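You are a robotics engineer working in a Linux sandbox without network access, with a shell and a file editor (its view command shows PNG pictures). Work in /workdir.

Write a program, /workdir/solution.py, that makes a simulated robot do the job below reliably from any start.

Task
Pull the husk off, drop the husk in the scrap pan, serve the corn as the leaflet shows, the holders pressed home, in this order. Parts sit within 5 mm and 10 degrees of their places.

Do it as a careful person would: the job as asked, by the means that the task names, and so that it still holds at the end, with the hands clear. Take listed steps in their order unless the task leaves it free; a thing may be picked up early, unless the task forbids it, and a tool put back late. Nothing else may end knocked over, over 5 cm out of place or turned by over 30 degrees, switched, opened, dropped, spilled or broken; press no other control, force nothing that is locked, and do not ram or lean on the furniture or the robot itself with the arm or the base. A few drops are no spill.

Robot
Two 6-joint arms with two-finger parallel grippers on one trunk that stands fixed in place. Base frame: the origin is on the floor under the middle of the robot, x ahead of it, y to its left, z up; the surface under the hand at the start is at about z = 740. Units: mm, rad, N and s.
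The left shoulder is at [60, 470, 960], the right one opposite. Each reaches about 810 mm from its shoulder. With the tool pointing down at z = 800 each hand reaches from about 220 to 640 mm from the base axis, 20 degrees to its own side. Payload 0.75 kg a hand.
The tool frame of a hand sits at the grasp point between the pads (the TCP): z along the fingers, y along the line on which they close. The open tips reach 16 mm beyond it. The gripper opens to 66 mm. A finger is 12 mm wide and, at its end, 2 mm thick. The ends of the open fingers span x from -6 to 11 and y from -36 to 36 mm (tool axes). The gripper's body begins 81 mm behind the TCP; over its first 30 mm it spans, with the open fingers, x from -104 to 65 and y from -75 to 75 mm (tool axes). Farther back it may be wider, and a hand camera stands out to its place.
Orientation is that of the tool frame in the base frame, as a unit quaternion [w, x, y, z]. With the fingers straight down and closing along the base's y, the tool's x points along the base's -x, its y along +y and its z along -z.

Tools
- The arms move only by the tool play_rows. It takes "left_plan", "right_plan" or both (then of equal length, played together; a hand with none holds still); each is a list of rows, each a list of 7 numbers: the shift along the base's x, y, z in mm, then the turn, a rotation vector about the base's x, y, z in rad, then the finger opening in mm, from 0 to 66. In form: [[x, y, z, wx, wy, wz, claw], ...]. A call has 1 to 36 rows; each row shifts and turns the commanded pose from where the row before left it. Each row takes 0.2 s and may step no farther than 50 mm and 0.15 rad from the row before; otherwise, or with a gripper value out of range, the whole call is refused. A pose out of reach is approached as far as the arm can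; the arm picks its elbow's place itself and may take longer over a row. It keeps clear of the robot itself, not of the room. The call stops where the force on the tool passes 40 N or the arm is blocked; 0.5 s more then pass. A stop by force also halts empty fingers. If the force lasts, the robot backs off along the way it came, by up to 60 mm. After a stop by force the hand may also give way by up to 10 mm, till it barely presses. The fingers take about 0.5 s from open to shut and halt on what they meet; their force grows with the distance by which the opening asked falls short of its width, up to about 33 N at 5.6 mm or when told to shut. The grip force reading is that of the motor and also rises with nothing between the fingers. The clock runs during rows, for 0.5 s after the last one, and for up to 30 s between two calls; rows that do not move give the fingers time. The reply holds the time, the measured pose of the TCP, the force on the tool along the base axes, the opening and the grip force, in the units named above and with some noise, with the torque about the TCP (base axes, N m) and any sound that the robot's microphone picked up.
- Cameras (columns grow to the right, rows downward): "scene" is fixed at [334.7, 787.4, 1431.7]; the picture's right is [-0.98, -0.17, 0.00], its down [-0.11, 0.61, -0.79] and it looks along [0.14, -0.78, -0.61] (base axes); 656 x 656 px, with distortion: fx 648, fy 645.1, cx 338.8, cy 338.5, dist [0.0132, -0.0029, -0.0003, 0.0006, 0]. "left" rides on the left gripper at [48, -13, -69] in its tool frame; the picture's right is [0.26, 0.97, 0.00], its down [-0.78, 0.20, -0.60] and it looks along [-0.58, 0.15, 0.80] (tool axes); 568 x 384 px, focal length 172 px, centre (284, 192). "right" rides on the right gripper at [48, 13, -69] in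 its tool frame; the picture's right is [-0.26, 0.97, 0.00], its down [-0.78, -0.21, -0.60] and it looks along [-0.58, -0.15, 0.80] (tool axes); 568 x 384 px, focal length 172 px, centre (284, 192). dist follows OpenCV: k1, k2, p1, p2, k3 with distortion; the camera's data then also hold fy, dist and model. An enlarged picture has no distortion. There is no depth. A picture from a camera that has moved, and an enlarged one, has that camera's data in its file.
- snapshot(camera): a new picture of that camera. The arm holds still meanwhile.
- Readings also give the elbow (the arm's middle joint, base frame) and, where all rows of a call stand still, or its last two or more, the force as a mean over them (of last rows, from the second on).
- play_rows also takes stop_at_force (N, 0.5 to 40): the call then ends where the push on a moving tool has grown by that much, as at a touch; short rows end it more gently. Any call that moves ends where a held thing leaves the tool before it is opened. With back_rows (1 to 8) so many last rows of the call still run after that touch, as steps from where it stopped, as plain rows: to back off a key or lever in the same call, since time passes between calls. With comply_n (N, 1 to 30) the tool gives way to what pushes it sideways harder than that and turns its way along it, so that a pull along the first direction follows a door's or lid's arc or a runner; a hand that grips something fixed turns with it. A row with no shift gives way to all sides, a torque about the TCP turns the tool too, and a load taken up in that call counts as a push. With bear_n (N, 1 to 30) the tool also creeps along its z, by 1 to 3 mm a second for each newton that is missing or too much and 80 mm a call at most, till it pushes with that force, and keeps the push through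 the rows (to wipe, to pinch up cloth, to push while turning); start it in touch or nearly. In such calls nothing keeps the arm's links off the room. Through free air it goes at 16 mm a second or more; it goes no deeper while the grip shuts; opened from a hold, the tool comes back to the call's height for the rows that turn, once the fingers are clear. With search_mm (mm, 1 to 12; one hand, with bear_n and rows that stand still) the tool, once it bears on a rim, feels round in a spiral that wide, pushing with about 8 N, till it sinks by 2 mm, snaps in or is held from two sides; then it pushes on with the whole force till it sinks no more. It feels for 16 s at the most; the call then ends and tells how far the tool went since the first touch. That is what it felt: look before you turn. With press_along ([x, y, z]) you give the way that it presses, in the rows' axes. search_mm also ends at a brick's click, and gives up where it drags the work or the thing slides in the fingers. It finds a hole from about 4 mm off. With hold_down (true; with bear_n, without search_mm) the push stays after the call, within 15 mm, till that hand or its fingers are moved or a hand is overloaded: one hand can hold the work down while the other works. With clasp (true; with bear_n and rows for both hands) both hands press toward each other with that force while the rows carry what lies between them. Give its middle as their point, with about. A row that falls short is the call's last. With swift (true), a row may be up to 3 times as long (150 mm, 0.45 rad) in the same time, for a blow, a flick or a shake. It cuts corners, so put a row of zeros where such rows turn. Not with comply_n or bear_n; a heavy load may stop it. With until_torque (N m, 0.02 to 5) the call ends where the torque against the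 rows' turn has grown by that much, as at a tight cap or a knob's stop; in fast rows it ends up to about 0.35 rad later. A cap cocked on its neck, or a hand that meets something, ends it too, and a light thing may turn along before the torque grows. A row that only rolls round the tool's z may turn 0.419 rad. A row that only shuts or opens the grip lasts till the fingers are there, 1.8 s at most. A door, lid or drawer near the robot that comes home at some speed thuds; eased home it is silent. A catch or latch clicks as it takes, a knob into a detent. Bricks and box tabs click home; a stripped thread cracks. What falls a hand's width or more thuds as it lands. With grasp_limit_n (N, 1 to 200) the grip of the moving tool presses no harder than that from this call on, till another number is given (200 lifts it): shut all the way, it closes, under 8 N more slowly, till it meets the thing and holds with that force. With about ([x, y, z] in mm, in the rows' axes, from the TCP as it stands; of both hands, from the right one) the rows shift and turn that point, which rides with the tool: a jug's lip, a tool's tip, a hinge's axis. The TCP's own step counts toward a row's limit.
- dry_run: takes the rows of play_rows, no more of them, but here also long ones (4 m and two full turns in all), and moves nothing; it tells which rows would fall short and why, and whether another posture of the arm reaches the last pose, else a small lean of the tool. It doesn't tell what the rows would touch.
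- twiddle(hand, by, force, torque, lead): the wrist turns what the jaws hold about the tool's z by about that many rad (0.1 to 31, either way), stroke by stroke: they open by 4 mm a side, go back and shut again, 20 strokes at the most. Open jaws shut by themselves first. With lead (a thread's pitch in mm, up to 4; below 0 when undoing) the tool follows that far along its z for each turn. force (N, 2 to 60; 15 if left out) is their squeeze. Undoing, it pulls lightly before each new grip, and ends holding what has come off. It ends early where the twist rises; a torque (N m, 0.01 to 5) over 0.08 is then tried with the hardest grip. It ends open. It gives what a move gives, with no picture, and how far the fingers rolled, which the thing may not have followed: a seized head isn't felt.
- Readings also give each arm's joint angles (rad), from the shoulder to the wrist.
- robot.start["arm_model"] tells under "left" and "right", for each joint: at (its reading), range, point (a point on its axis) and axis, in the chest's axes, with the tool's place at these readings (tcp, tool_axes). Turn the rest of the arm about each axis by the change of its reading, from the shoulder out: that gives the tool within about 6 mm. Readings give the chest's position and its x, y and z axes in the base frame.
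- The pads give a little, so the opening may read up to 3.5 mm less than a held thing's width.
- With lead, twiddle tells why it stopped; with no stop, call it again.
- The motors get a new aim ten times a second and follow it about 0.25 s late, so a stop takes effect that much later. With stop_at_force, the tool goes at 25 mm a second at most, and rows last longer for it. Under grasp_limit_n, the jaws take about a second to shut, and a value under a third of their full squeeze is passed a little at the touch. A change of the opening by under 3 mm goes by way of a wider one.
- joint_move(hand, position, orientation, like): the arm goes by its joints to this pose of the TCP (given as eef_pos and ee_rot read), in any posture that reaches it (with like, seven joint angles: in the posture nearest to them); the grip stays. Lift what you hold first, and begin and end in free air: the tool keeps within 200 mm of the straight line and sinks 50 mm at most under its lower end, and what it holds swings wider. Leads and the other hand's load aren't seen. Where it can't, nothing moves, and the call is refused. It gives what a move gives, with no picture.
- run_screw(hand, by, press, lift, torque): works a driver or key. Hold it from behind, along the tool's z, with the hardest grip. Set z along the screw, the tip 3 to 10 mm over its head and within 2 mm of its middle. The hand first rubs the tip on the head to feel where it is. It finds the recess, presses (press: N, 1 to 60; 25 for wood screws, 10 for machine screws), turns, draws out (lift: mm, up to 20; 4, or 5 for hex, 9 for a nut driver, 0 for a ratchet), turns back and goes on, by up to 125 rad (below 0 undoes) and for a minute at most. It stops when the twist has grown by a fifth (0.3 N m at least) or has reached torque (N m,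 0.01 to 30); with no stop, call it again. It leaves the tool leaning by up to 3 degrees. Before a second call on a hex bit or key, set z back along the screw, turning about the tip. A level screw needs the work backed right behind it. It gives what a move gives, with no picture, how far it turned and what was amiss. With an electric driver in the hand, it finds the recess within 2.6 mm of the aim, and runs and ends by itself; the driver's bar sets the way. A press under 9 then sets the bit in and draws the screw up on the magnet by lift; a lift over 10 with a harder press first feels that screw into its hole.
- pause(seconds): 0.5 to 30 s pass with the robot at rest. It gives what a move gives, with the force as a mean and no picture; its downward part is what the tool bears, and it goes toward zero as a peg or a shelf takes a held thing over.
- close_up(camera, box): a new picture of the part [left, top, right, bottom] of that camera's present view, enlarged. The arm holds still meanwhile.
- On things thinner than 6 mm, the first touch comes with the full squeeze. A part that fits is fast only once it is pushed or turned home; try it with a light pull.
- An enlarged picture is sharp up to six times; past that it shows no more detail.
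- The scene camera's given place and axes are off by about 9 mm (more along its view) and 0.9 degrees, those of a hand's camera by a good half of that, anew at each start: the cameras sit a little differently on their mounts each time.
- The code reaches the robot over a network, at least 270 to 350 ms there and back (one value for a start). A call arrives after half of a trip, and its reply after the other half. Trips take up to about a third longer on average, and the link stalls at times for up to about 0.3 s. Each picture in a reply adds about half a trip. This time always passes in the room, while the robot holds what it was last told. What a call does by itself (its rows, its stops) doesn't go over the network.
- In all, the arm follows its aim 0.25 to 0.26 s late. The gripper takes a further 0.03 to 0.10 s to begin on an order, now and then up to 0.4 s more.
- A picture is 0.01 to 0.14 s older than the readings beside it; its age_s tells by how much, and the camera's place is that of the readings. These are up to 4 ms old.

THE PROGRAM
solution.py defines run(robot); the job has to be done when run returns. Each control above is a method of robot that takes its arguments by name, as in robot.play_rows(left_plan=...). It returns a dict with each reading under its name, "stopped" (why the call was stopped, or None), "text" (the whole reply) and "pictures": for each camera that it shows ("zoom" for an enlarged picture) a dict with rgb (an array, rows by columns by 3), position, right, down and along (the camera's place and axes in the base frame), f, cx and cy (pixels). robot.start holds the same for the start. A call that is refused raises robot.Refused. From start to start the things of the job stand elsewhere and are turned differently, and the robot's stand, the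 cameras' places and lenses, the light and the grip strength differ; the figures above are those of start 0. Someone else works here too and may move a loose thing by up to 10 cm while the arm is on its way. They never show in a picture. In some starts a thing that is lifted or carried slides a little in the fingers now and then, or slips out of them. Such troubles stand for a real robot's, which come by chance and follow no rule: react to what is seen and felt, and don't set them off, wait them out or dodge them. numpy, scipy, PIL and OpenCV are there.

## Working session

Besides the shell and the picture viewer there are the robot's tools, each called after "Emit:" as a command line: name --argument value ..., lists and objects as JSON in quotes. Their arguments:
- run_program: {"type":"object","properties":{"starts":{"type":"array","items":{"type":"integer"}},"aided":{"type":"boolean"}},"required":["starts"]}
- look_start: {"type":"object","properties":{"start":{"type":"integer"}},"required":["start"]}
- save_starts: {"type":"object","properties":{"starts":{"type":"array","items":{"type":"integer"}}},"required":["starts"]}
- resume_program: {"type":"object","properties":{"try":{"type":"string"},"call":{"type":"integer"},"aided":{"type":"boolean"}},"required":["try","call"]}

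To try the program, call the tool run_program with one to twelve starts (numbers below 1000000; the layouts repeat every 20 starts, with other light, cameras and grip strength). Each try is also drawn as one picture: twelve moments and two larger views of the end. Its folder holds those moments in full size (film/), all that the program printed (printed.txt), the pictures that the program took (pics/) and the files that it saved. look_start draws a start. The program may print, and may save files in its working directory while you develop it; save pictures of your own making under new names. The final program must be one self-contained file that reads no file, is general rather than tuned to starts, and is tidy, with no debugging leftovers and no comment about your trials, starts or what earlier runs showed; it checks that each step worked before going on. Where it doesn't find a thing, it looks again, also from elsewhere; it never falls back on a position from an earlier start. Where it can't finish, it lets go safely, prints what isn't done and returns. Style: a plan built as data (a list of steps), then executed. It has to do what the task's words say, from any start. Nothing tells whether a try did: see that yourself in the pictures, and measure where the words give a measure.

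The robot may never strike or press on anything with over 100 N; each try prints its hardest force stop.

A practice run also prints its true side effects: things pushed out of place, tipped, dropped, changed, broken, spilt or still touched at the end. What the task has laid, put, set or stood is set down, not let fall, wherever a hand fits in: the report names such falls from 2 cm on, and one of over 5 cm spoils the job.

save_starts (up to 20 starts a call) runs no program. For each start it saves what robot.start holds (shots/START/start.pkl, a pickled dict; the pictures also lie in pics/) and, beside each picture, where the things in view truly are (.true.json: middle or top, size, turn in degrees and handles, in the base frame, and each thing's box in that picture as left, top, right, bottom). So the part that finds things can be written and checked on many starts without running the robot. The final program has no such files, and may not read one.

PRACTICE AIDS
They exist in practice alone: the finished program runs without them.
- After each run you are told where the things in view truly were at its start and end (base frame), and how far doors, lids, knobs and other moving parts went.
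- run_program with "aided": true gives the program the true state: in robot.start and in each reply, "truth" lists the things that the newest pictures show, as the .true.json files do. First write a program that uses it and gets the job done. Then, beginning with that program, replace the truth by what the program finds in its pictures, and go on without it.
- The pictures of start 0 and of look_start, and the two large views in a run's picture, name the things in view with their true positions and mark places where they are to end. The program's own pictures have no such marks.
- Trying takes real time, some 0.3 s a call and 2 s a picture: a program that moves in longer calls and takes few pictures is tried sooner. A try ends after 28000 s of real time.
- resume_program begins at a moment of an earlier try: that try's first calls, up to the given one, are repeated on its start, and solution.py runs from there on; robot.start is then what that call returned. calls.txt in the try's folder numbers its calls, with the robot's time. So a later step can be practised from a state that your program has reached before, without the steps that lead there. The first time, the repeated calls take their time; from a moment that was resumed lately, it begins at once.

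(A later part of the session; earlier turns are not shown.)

```bash
cd /workdir; ls; ls runs | tail -8; wc -l src/*.py; cat dev/r1.py; cat dev/mk.sh; cat dev/final.py
```

```text
__pycache__
dev
pics
runs
shots
solution.py
src
start0
033_start129
034_start121
034_start125
034_start126
034_start127
035_start125
036_start125
037_start125
   167 src/a_geom.py
   307 src/b_arm.py
   245 src/c_view.py
   150 src/d_server.py
   306 src/e_things.py
   120 src/f_scene.py
    54 src/g_grips.py
    74 src/m_survey.py
   435 src/n_handle.py
   103 src/p_husk.py
   299 src/q_serve.py
   287 src/r_holders.py
    79 src/y_plan.py
  2626 total
def run(robot):
    rig, scene, index = open_job(robot)
    failures = [0] * len(PLAN)
    while index < len(PLAN) and failures[index] < DEV_TRIES:
        name, action, *arguments = PLAN[index]
        mark(rig, scene, index); log('=====', name)
        try: trouble = attempt(action, rig, scene, *arguments)
        except Exception as e:
            log(traceback.format_exc()); say('CRASH', name, repr(e)[:150]); return
        if trouble is None:
            index += 1; continue
        say('TROUBLE', name[:24], trouble if isinstance(trouble, Trouble) else 'CRASH ' + repr(trouble)[:150]); failures[index] += 1
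        index -= isinstance(trouble, Setback)
        attempt(recover, rig, scene)
    say('done' if index == len(PLAN) else 'GAVE UP')
DEV_TRIES = 4
#!/bin/bash
cd /workdir; cat src/[a-y]_*.py dev/dbg.py "$@" > solution.py; python3 -m py_compile solution.py && wc -l solution.py
import ast, glob, re, collections
src = ''.join(open(f).read() for f in sorted(glob.glob('/workdir/src/[a-y]_*.py')))
src = ''.join(l for l in src.splitlines(True) if not l.lstrip().startswith('log('))
open('/workdir/solution.py', 'w').write(src)
tree = ast.parse(src); compile(src, 'solution.py', 'exec')
print(len(src.splitlines()), 'lines; long:', [i + 1 for i, l in enumerate(src.splitlines()) if len(l) > 120 or l != l.rstrip()])
loads = collections.Counter(n.id for n in ast.walk(tree) if isinstance(n, ast.Name) and isinstance(n.ctx, ast.Load))
aloads = {n.attr for n in ast.walk(tree) if isinstance(n, ast.Attribute) and isinstance(n.ctx, ast.Load)}
defs = {n.name for n in ast.walk(tree) if isinstance(n, (ast.FunctionDef, ast.ClassDef))}
print('unused defs', [d for d in defs if not loads[d] and d not in aloads and not d.startswith('__')])
top = [n.id for s in tree.body if isinstance(s, ast.Assign) for t in s.targets for n in ast.walk(t) if isinstance(n, ast.Name)]
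top += [a.asname or a.name for s in tree.body if isinstance(s, (ast.Import, ast.ImportFrom)) for a in s.names]
print('unused globals', [t for t in top if not loads[t]])
print('unread attrs', {n.attr for n in ast.walk(tree) if isinstance(n, ast.Attribute) and isinstance(n.ctx, ast.Store)} - aloads)
import builtins
stored = {n.id for n in ast.walk(tree) if isinstance(n, ast.Name) and isinstance(n.ctx, ast.Store)} | {a.arg for a in ast.walk(tree) if isinstance(a, ast.arg)} | defs | set(top) | {h.name for h in ast.walk(tree) if isinstance(h, ast.ExceptHandler)}
print('undefined', [n for n in loads if n not in stored and not hasattr(builtins, n)])
for f in ast.walk(tree):
    if isinstance(f, ast.FunctionDef):
        l = {n.id for n in ast.walk(f) if isinstance(n, ast.Name) and isinstance(n.ctx, ast.Load)}
        s = {n.id for n in ast.walk(f) if isinstance(n, ast.Name) and isinstance(n.ctx, ast.Store)} | {a.arg for a in f.args.args}
        if s - l - {'_', 'self'}: print('unused in', f.name, s - l - {'_', 'self'})
print([w for w in ('log(', 'truth', 'open(', 'pickle', '.name[', 'traceback') if w in src])
```

```bash
cd /workdir; cat src/y_plan.py; cat src/q_serve.py
```

```text
# ---------------------------------------------------------------- the plan

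def get_ready(rig, scene):
    for arm in rig.arms:
        rig.sync(arm, inverse(arm.side, PARKED[arm.side]))
    scene.server = scene.server_found = calibrate(rig)


def clear_hands(rig, scene):
    for arm in rig.arms:
        rig.park(arm)


PLAN = [("measure the arms against the server", get_ready),
        ("find the pan and the holders", survey_right),
        ("find the cobs", survey_left),
        ("pull the husk off", pull_husk),
        ("drop the husk in the scrap pan", drop_husk),
        ("make room round the server", make_room),
        *[step for number in range(4) for step in
          ((f"lay cob {number + 1} in its groove", lay_cob, number),
           (f"press the holders of cob {number + 1} home", fit_holders, number))],
        ("find the butter crock standing", ready_crock),
        ("set the butter crock in the ring", set_crock),
        ("take the hands clear", clear_hands)]
TRIES = 8      # for each step


def recover(rig, scene):
    """Takes stock after a step has failed: notes what has slipped, lets go of what is fast, and lifts the hands."""
    rig.note(rig.robot.pause(seconds=0.5))
    for arm in rig.arms:
        if slipped(arm):
            thing, arm.thing, arm.bound = arm.thing, None, False
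            if thing is not rig.other(arm).thing:
                thing.pose = arm.pose * arm.held
                scene.lost.append(thing)
            rig.grip(arm, LET_GO[thing.kind])
    for arm in rig.arms:
        if arm.bound:
            let_go(rig, scene, arm, up=55)
        elif not arm.thing and arm.claw < 20:
            rig.grip(arm, 26)
        if arm.lowest(arm.pose) < SAFE_Z - 10:
            rig.move(arm, arm.raised(arm.pose), speed=90, free=False)


def attempt(action, *arguments):
    """Carries an action out, and returns what went wrong, if anything. No failure keeps the robot from letting go."""
    try:
        action(*arguments)
    except Exception as trouble:
        log(traceback.format_exc())
        return trouble
    return None


def run(robot):
    rig, scene = Rig(robot), Scene()
    failures, index = [0] * len(PLAN), 0
    while index < len(PLAN) and failures[index] < TRIES:
        name, action, *arguments = PLAN[index]
        trouble = attempt(action, rig, scene, *arguments)
        if trouble is None:
            index += 1
            continue
        print(f"Trouble at '{name}': {trouble}")
        failures[index] += 1
        index -= isinstance(trouble, Setback)
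        attempt(recover, rig, scene)
    if index < len(PLAN):
        for arm in rig.arms:
            attempt(empty_hand, rig, scene, arm)
        attempt(clear_hands, rig, scene)
        print("Not done: " + "; ".join(name for name, *_ in PLAN[index:-1]))
    else:
        print("Done.")


# ---------------------------------------------------------------- the server and the cobs

MOST_SHIFT = 40.5       # the server is not slid farther than this from where it was found
LINE_UP = SPIKE + 5     # the gap between collar and cob at which a holder is lined up
PRESS_GRIP = in_hand(70, 17, 6)
COB_DEPTH = 8.5         # how far beyond the TCP a cob is gripped


def crock_grips(arm, point, spread=40):
    heading = heading_of(point - SHOULDER[arm.side])
    return [grip for angle in (-35, -29, -41)
            for grip in standing_grips(in_hand(angle, 12, 8), heading, spread, 0, 45)]


def laid_by(arm, held, groove):
    """The pose of a cob in a groove for which a hand that holds it so leans toward its own side."""
    return along(groove.p, np.sign(held.R[0, 2]) * INWARD[arm.side] * groove.R[:, 2])


def reach_for(arm, groove, angle, at):
    """The reach that a hand has to spare when it lays a cob in a groove, with this grip on it."""
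    held = in_hand(angle, at, COB_DEPTH)
    return arm.spare(aim(held, laid_by(arm, held, groove), UP))


def tightness(rig, scene, server):
    """How tight the rest of the job would be with the server in this pose."""
    trial = copy.copy(scene)
    trial.server, trial.things = server, []
    grooves = [trial.groove(number) for number in range(4)]
    cost = min(0.7 * max(18 - reach_for(rig.left, grooves[-1], 55, 0), 0) ** 2, 400)
    hand = np.vstack([hand_points(LET_GO[HOLDER]), PRESS_GRIP.outer(HOLDER.points)])
    for groove in grooves:
        out = -groove.R[:, 2]
        pose = aim(PRESS_GRIP, along(groove.p + (COB_END + LINE_UP) * out, out), UP)
        cost += 3 * (np.maximum(ROOM - trial.distances(pose.outer(hand))[2:], 0) ** 2).sum()
    rim = server.outer([(x, y, 5) for x in np.linspace(-PLATE_X, PLATE_X - 15, 12) for y in (-PLATE_Y, PLATE_Y)])
    cost += 5 * (np.maximum(ROOM - trial.distances(rim)[2:], 0) ** 2).sum()
    trial.things, ring = [Thing(COB, groove) for groove in grooves[2:]], trial.ring()
    return cost + min(150, *(choose_setting(trial, arm, CROCK, crock_grips(arm, ring.p), ring)[1] for arm in rig.arms))


def roomier_place(rig, scene):
    """Where to slide the empty server so that the hands have room beside it; None if it may stay."""
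    home = scene.server_found
    shifts = sorted((vec(x, y, 0) for x in (0, -12, -24) for y in range(0, 44, 4)), key=np.linalg.norm)
    goal = min((home.shifted(home.R @ shift) for shift in shifts if np.linalg.norm(shift) < MOST_SHIFT),
               key=lambda pose: tightness(rig, scene, pose) + 0.5 * np.linalg.norm(pose.p - home.p))
    gain = tightness(rig, scene, scene.server) - tightness(rig, scene, goal)
    log("slide", home.inner(scene.server.p), home.inner(goal.p), round(gain), round(tightness(rig, scene, goal)))
    too_far = np.linalg.norm(scene.server.p - home.p) > MOST_SHIFT + 4
    return goal if too_far or gain > 40 and np.linalg.norm(goal.p - scene.server.p) > 7 else None


def make_room(rig, scene):
    """Slides the empty server a little, by its lip, if the hands would lack room beside it."""
    arm = rig.left
    for _ in range(4):
        goal = roomier_place(rig, scene)
        if goal is None:
            return
        empty_hand(rig, scene, arm)
        lips = np.array([(x, 88.4, 0) for x in GROOVES])
        lip = lips[np.abs(unit(lips) @ scene.server.inner(goal.p)).argmax()] + (PLATE_Z + 0.5) * UP
        shift = goal.p - scene.server.p

        def on_lip():
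            R = tool_axes(heading_of(scene.server.R[:, 0]) + np.pi, 0)
            return Pose(scene.server.outer(lip) - R @ vec(PAD_X, 0, TIP_Z), R)

        arm.claw = 26
        rig.go(arm, on_lip().shifted(60 * UP))
        check_server(rig, scene, arm)
        if np.linalg.norm(goal.p - scene.server.p - shift) > 12:
            continue
        rig.move(arm, on_lip().shifted(12 * UP), speed=60)
        rig.settle(arm, on_lip().shifted(12 * UP))
        rig.move(arm, on_lip().shifted(-2 * UP), speed=30, free=False)
        if 3 < rig.grip(arm, 0) < 11:
            drag(rig, scene, arm, goal.p - scene.server.p)
        rig.grip(arm, 26)
        rig.move(arm, arm.pose.shifted(70 * UP), speed=90, free=False)
        check_server(rig, scene, arm)


def drag(rig, scene, arm, shift):
    """Drags the server by a shift, and eases the pull off."""
    start = aimed = arm.pose
    step = 0.7 * shift
    for _ in range(8):
        before, aimed = aimed, aimed.shifted(step)
        rig.ease({arm: arm.step(inverse(arm.side, aimed) - inverse(arm.side, before))})
        rest = shift - (arm.pose.p - start.p) * [1, 1, 0]
        log("drag", rest, arm.force)
        if rest @ unit(shift) < min(4.5, 0.4 * np.linalg.norm(shift)):
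            break
        step = rest * min(0.9, 12 / np.linalg.norm(rest))
    scene.move_server(scene.server.shifted(shift - rest))
    rig.move(arm, arm.pose, free=False)


def cob_grips(arm, groove):
    """Grips on a cob for laying it in a groove: in its middle, unless the hand needs more reach.

    Close beside something else, the hand may come down a little to one side."""
    for angles, at in (((62, 55, 48), 0), ((55,), 0), ((55,), 14), ((55,), 28)):
        if reach_for(arm, groove, angles[0], at) > 9:
            break
    helds = [in_hand(angle + 180 * (way < 0), way * at, COB_DEPTH) for way in (1, -1) for angle in angles]
    aside = [Grip(held.shifted(vec(0, mm, 0)), UP, up=60) for mm in (2, -2, 4, -4) for held in helds]
    return lambda place: [Grip(held, wrist, up=60) for wrist in banked(place) for held in helds] + aside


def check_laid(rig, scene, arm, cob, number, leeway):
    """Looks whether a cob lies in its groove, no farther than the leeway from the middle."""
    check_server(rig, scene, arm)
    cob.placed = False
    if not see(rig, scene, arm, cob):
        mislay(scene, cob)
        return False
    ends = scene.groove(number).inner(cob.pose.outer([(0, 0, -COB_END), (0, 0, COB_END)]))
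    log("cob off", ends[:, 0], ends[:, 2].mean())
    cob.placed = np.abs(ends[:, 0]).max() < 6 and abs(ends[:, 2].mean()) < leeway
    return cob.placed


def next_cobs(rig, scene, number):
    """The cobs that may go into a groove, the handiest first. One that lies astray on the server must be next."""
    cobs, groove = find(rig, scene, COB), scene.groove(number).p
    if any(thing.kind is COB for thing in scene.lost):
        raise Trouble("a cob is missing")
    astray = [cob for cob in cobs if server_height(*scene.server.inner(cob.pose.p)[:2]) > 0]
    if astray:
        return [min(astray, key=lambda cob: np.linalg.norm(cob.pose.p - groove))]
    return sorted(cobs, key=lambda cob: np.linalg.norm(cob.pose.p - groove + 100 * scene.server.R[:, 0]))


def fetch_cob(rig, scene, number):
    """Takes the next cob, if possible with a hand that reaches the groove."""
    groove, cobs = scene.groove(number), next_cobs(rig, scene, number)
    for arm in sorted(rig.arms, key=lambda arm: reach_for(arm, groove, 55, 28) < 3):
        for cob in cobs:
            if choose_grip(scene, arm, cob, cob_grips(arm, groove)):
                return take(rig, scene, arm, cob, cob_grips(arm, groove))
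    raise Trouble("no cob is within reach")


def lay_cob(rig, scene, number):
    for arm in rig.arms:
        if arm.thing and arm.thing.kind is not COB:
            empty_hand(rig, scene, arm)
    if not rig.left.thing and not rig.right.thing:
        fetch_cob(rig, scene, number)
    arm, other = rig.arms if rig.left.thing else rig.arms[::-1]

    def place():
        groove = scene.groove(number)
        return laid_by(arm, arm.held, groove.shifted(-INWARD[arm.side] * arm.overshoot * groove.R[:, 2]))

    grips = [Grip(arm.held, wrist) for wrist in banked(place(), (0, 8, -8, 16, -16))]
    grip, _ = choose_setting(scene, arm, COB, grips, place())
    if grip is None:
        others = cob_grips(other, scene.groove(number))
        put_aside(rig, scene, arm, vec(320, -120 * INWARD[arm.side], 0),
                  lambda spot: 300 * (choose_grip(scene, other, arm.thing, others, spot) is None))
        raise Trouble(f"the {arm.side} hand cannot reach groove {number + 1}")
    carry(rig, scene, arm, grip.pose(place()).shifted(28 * UP))
    expected = scene.server
    see_held(rig, arm, check_server(rig, scene, arm))
    if not number and np.linalg.norm(scene.server.p - expected.p) > 15 and roomier_place(rig, scene):
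        raise Setback("the server has been moved to where the hands lack room")
    set_down(rig, arm, grip.wrist, place())
    cob = let_go(rig, scene, arm, up=65)
    cob.pose = laid_by(arm, arm.held, scene.groove(number))
    laid = check_laid(rig, scene, arm, cob, number, 4.2)
    off = INWARD[arm.side] * scene.server.inner(cob.pose.p)[1]
    arm.overshoot = np.clip(arm.overshoot + 0.4 * off * (abs(off) < 9), -4, 5)
    if not laid:
        raise Trouble("the cob does not lie in the middle of its groove")
    scene.served.append(cob)


# ---------------------------------------------------------------- the crock

CROCK_AIMS = [vec(-0.4, 0, 0) + mm * level(a * DEG)
              for mm, angles in ((0, [0]), (2.2, (240, 120, 0, 180, 300, 60)), (4.3, (210, 30, 150, 330, 270, 90)))
              for a in angles]


def tipping_grips(place):
    """Grips from the top of a lying crock, with which it can be stood up."""
    return lying_grips(place, (43, -43), 8, back=15, up=45)


def turning_grips(place):
    return lying_grips(place, (90, -90, 70, 110), 0, depth=9, up=50)


def see_top(rig, crock):
    """Looks at an end of a lying crock, and points its axis to the end with the butter."""
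    arms = sorted(rig.arms, key=lambda arm: INWARD[arm.side] * crock.pose.p[1])
    for arm, aside, end in itertools.product(arms, (0, 30, -30), (crock.axis, -crock.axis)):
        pose = facing(arm, crock.pose.p, tool_axes(heading_of(end) + aside * DEG, -25 * DEG), 250)
        if arm.solve(pose) is None:
            continue
        rig.go(arm, pose)
        view = rig.look_closely(arm, crock.surroundings())
        fit = fit_round(view, CROCK, along(crock.pose.p, end), LYING)
        face = view.sample(view.image, view.project(fit.pose.outer(turned_part((CROCK_HALF, 8)))))
        log("top", view.name[:4], round(fit.quality, 2), np.median(face, 0) * 100, round(float(np.median(corn_yellow(face))), 3))
        if fit.quality > 0.4 and np.median(face.min(1)) < 0.95:
            crock.pose = along(crock.pose.p, end if np.median(corn_yellow(face)) > 0.06 else -end)
            return
    raise Trouble("it is not seen which end of the crock is its top")


def ready_crock(rig, scene):
    """Finds the crock, and stands it up if it lies on its side. Where its top is out of reach, it is turned first."""
    def tippable(crock, place):
        return any(choose_grip(scene, arm, crock, tipping_grips, place) for arm in rig.arms)

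    for _ in range(3):
        for arm in rig.arms:
            if arm.thing:
                put_aside(rig, scene, arm, vec(340, -220 * INWARD[arm.side], 0),
                          lambda place: 0 if stands_in_hand(arm) or tippable(arm.thing, place) else np.inf)
        crock = find(rig, scene, CROCK)[0]
        if crock.upright:
            return
        see_top(rig, crock)
        grips = tipping_grips if tippable(crock, crock.pose) else turning_grips
        arms = sorted(rig.arms, key=lambda arm: INWARD[arm.side] * crock.pose.p[1])
        take(rig, scene, *first_in_reach(scene, arms, [crock], grips), grips)
    raise Trouble("the crock does not stand")


def fetch_crock(rig, scene, arm, held):
    """Gets the crock into this hand, to be held so. If it is out of its reach, the other hand brings it nearer."""
    other = rig.other(arm)

    def grips(place):
        return standing_grips(held, heading_of(place.p - SHOULDER[arm.side]), 40, 0, 45)

    if not other.thing:
        crock = find(rig, scene, CROCK)[0]
        if not crock.upright:
            raise Setback("the crock lies on its side")
        if not choose_grip(scene, arm, crock, grips):
            take(rig, scene, other, crock, lambda place: crock_grips(other, place.p, 30))
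    if other.thing:
        put_aside(rig, scene, other, vec(300, -100 * INWARD[arm.side], 0),
                  lambda place: choose_setting(scene, arm, CROCK, grips(place), place)[1])
    take(rig, scene, arm, find(rig, scene, CROCK)[0], grips)


def seat_crock(rig, scene, arm, wrist):
    """Lowers the crock into the ring; where it meets the rim, it tries a little aside. Returns whether it sank in."""
    carry(rig, scene, arm, aim(arm.held, scene.ring(), wrist).shifted(60 * UP + 82 * wrist))
    check_server(rig, scene, arm)
    see_held(rig, arm)
    rig.move(arm, aim(arm.held, scene.ring(), wrist).shifted(60 * UP), speed=80)
    for shift in CROCK_AIMS:
        set_down(rig, arm, wrist, scene.ring().shifted(shift))
        log("crock at", shift, (arm.pose * arm.held).p - scene.ring().p)
        if (arm.pose * arm.held).p[2] < scene.ring().p[2] + 4.5:
            return True
    return False


def crock_seated(rig, scene, arm, crock):
    """Looks from above whether the crock stands in the ring, and not on its rim."""
    check_server(rig, scene, arm)
    crock.pose = scene.ring()
    if not see(rig, scene, arm, crock):
        mislay(scene, crock)
        return False
    fit = fit_round(rig.look_closely(arm, crock.surroundings()), CROCK, crock.pose, PERCHED)
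    off = fit.pose.p - scene.ring().p
    log("crock off", round(fit.quality, 2), off)
    crock.placed = fit.quality > 0.4 and np.hypot(off[0], off[1]) < 4.5 and off[2] < 4.8
    return crock.placed


def set_crock(rig, scene):
    ring = scene.ring()
    settings = {arm: choose_setting(scene, arm, CROCK, crock_grips(arm, ring.p), ring) for arm in rig.arms}
    arm = min(rig.arms, key=lambda arm: settings[arm][1] + 25 * (arm is rig.left))
    grip = settings[arm][0]
    log("crock by", arm.side, [round(s[1]) if s[0] else None for s in settings.values()])
    if grip is None:
        raise Trouble("neither hand reaches the ring")
    if not arm.thing:
        fetch_crock(rig, scene, arm, grip.held)
    if not seat_crock(rig, scene, arm, grip.wrist):
        raise Trouble("the crock does not go into the ring")
    if not crock_seated(rig, scene, arm, let_go(rig, scene, arm, up=50)):
        raise Trouble("the crock is not seen to sit in the ring")
```

```bash
cd /workdir; sed -i 's/^DEV_TRIES = 4/DEV_TRIES = 8/' dev/r1.py; dev/mk.sh dev/r1.py; cat dev/dbg.py; cat dev/lg.sh
```

```text
2728 solution.py


# ---- development harness
import pickle, time, traceback, inspect
np.set_printoptions(precision=1, suppress=True, linewidth=250)
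G = {}
def stamp(): return f"[{G.get('clock',0):.0f}s #{G.get('calls',0)}]"
def log(*a): open('log.txt', 'a').write(' '.join(map(str, (stamp(),) + a)).replace('np.float64', '').replace('np.float32', '') + '\n')
def say(*a): log(*a); print(stamp(), *a)
class Tap:
    def __init__(s, r): s.r = r; s.start = r.start; s.Refused = r.Refused; G['truth'] = r.start.get('truth')
    def __getattr__(s, n):
        def f(**k):
            out = getattr(s.r, n)(**k); G['calls'] = G.get('calls', 0) + 1; G['clock'] = out.get('clock', G.get('clock', 0))
            if out.get('truth'): G['truth'] = out['truth']
            if out.get('stopped'): log('STOPPED', n, out['stopped'])
            t = out.get('text', '')
            for line in t.splitlines():
                if any(w in line.lower() for w in ('heard', 'short')): log('TEXT', line[:200])
            return out
        return f
_read = Arm.read
def read(arm, reply): _read(arm, reply); arm.force = np.array(reply[arm.side + '_contact_force'])
Arm.read = read
_look = Rig.look
def look(rig, arm=None, box=None, tag=None):
    v = _look(rig, arm, box); n = G['pic'] = G.get('pic', 0) + 1
    tag = tag or [f.function for f in inspect.stack()[1:5] if f.function not in ('look_closely', 'lookouts')][0]
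    name = f"v{n:03d}_{arm.side if arm else 'scene'}_{tag}"
    cv2.imwrite(name + '.png', v.rgb[:, :, ::-1]); sc = G['scene']
    d = dict(f=v.f, centre=v.centre, p=v.pose.p, R=v.pose.R, truth=G.get('truth'), side=arm and arm.side, call=G.get('calls'),
             arms={a.side: dict(reading=a.reading, offset=a.offset, mp=a.mount.p, mR=a.mount.R, width=a.width, gains=a.gains, kind=a.thing and a.thing.kind.name, held=a.thing and (a.held.p, a.held.R)) for a in rig.arms},
             server=sc.server and (sc.server.p, sc.server.R), things=[(t.kind.name, t.pose.p, t.pose.R, t.placed) for t in sc.things])
    pickle.dump(d, open(name + '.pkl', 'wb')); v.name = name
    return v
Rig.look = look
_play = Rig.play
def play(rig, commands, hold=0):
    pre = {a: (a.command.copy(), a.reading.copy()) for a in commands}
    try: _play(rig, commands, hold)
    finally:
        with open('moves.pkl', 'ab') as f:
            for a, qs in commands.items(): pickle.dump(dict(side=a.side, c0=pre[a][0], r0=pre[a][1], cs=qs, r1=a.reading.copy(), way=a.way.copy(), offset=a.offset, bound=a.bound, thing=a.thing and a.thing.kind.name, by=[x.function for x in inspect.stack()[1:4]], call=G.get('calls'), force=a.force), f)
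Rig.play = play
KINDS = {k.name: k for k in (HOLDER, COB, HUSK, CROCK, EAR)}
def freeze(o, memo):
    if isinstance(o, Kind): return ('K', o.name)
    if isinstance(o, (Pose, Thing, Scene, Arm)):
        if id(o) not in memo: memo[id(o)] = None; memo[id(o)] = (type(o).__name__, {k: freeze(v, memo) for k, v in vars(o).items() if k != 'lens'})
        return ('O', id(o))
    if isinstance(o, list): return ('L', [freeze(x, memo) for x in o])
    if isinstance(o, dict): return ('D', {k: freeze(x, memo) for k, x in o.items()})
    return ('V', o)
def thaw(f, memo, made):
    if f[0] == 'K': return KINDS[f[1]]
    if f[0] == 'L': return [thaw(x, memo, made) for x in f[1]]
    if f[0] == 'V': return f[1]
    if f[0] == 'D': return {k: thaw(x, memo, made) for k, x in f[1].items()}
    if f[1] not in made:
        c, d = memo[f[1]]; c = globals()[c]; made[f[1]] = o = c.__new__(c); vars(o).update({k: thaw(v, memo, made) for k, v in d.items()})
    return made[f[1]]
def mark(rig, scene, i):
    memo = {}; top = freeze([scene, rig.left, rig.right], memo); pickle.dump((top, memo, i, G.get('pic', 0)), open(f"state{G.get('calls', 0)}.pkl", 'wb'))
def find_state(robot):
    import glob, re; best_ = []
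    for lg in glob.glob('/workdir/runs/*/log.txt'):
        for t, c in re.findall(r'\[(\d+)s #(\d+)\] =====', open(lg).read()):
            f = lg[:-7] + f'state{c}.pkl'
            if abs(int(t) - robot.start['clock']) > 5: continue
            try: memo = pickle.load(open(f, 'rb'))[1]
            except Exception: continue
            ps = [memo[d['read_pose'][1]][1]['p'][1] for c_, d in memo.values() if c_ == 'Arm']
            best_.append((round(max(np.abs(p - robot.start[s + '_eef_pos']).max() for p, s in zip(ps, ('left', 'right'))), 3), -int(f.split('/')[-2][:3]), f))
    d, _, f = min(best_); print('from', f, d); return f.split('/')[-2], int(f.split('state')[-1][:-4])
def open_job(robot):
    tap = Tap(robot); first = 0
    if robot.start['clock'] > 0:
        RESUME = find_state(robot); top, memo, first, G['pic'] = pickle.load(open(f'/workdir/runs/{RESUME[0]}/state{RESUME[1]}.pkl', 'rb')); scene, L, R = thaw(top, memo, {}); G['calls'] = RESUME[1]
        rig = Rig.__new__(Rig); rig.robot, rig.left, rig.right, rig.arms, rig.snaps, rig.reply = tap, L, R, (L, R), 0, robot.start
        old = pickle.load(open('/workdir/shots/0/start.pkl', 'rb'))
        for a in rig.arms: a.lens = View(old['pictures'][a.side]); vars(a).setdefault("gains", np.ones(3)); vars(a).setdefault("overshoot", 1.5)
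        for k, v in vars(Scene()).items(): vars(scene).setdefault(k, v)
    else:
        rig, scene = Rig(tap), Scene()
    G['rig'], G['scene'] = rig, scene
    return rig, scene, first
#!/bin/bash
# lg.sh run pattern starts...
r=$1; p=$2; shift; shift
for s in "$@"; do echo "--- $s"; sed -n "/$p/,\$p" /workdir/runs/${r}_start$s/log.txt | grep -v "File\|\^\^\|~~\|^    \|^$\|Traceback\|^<run" | cut -c1-170; done
```

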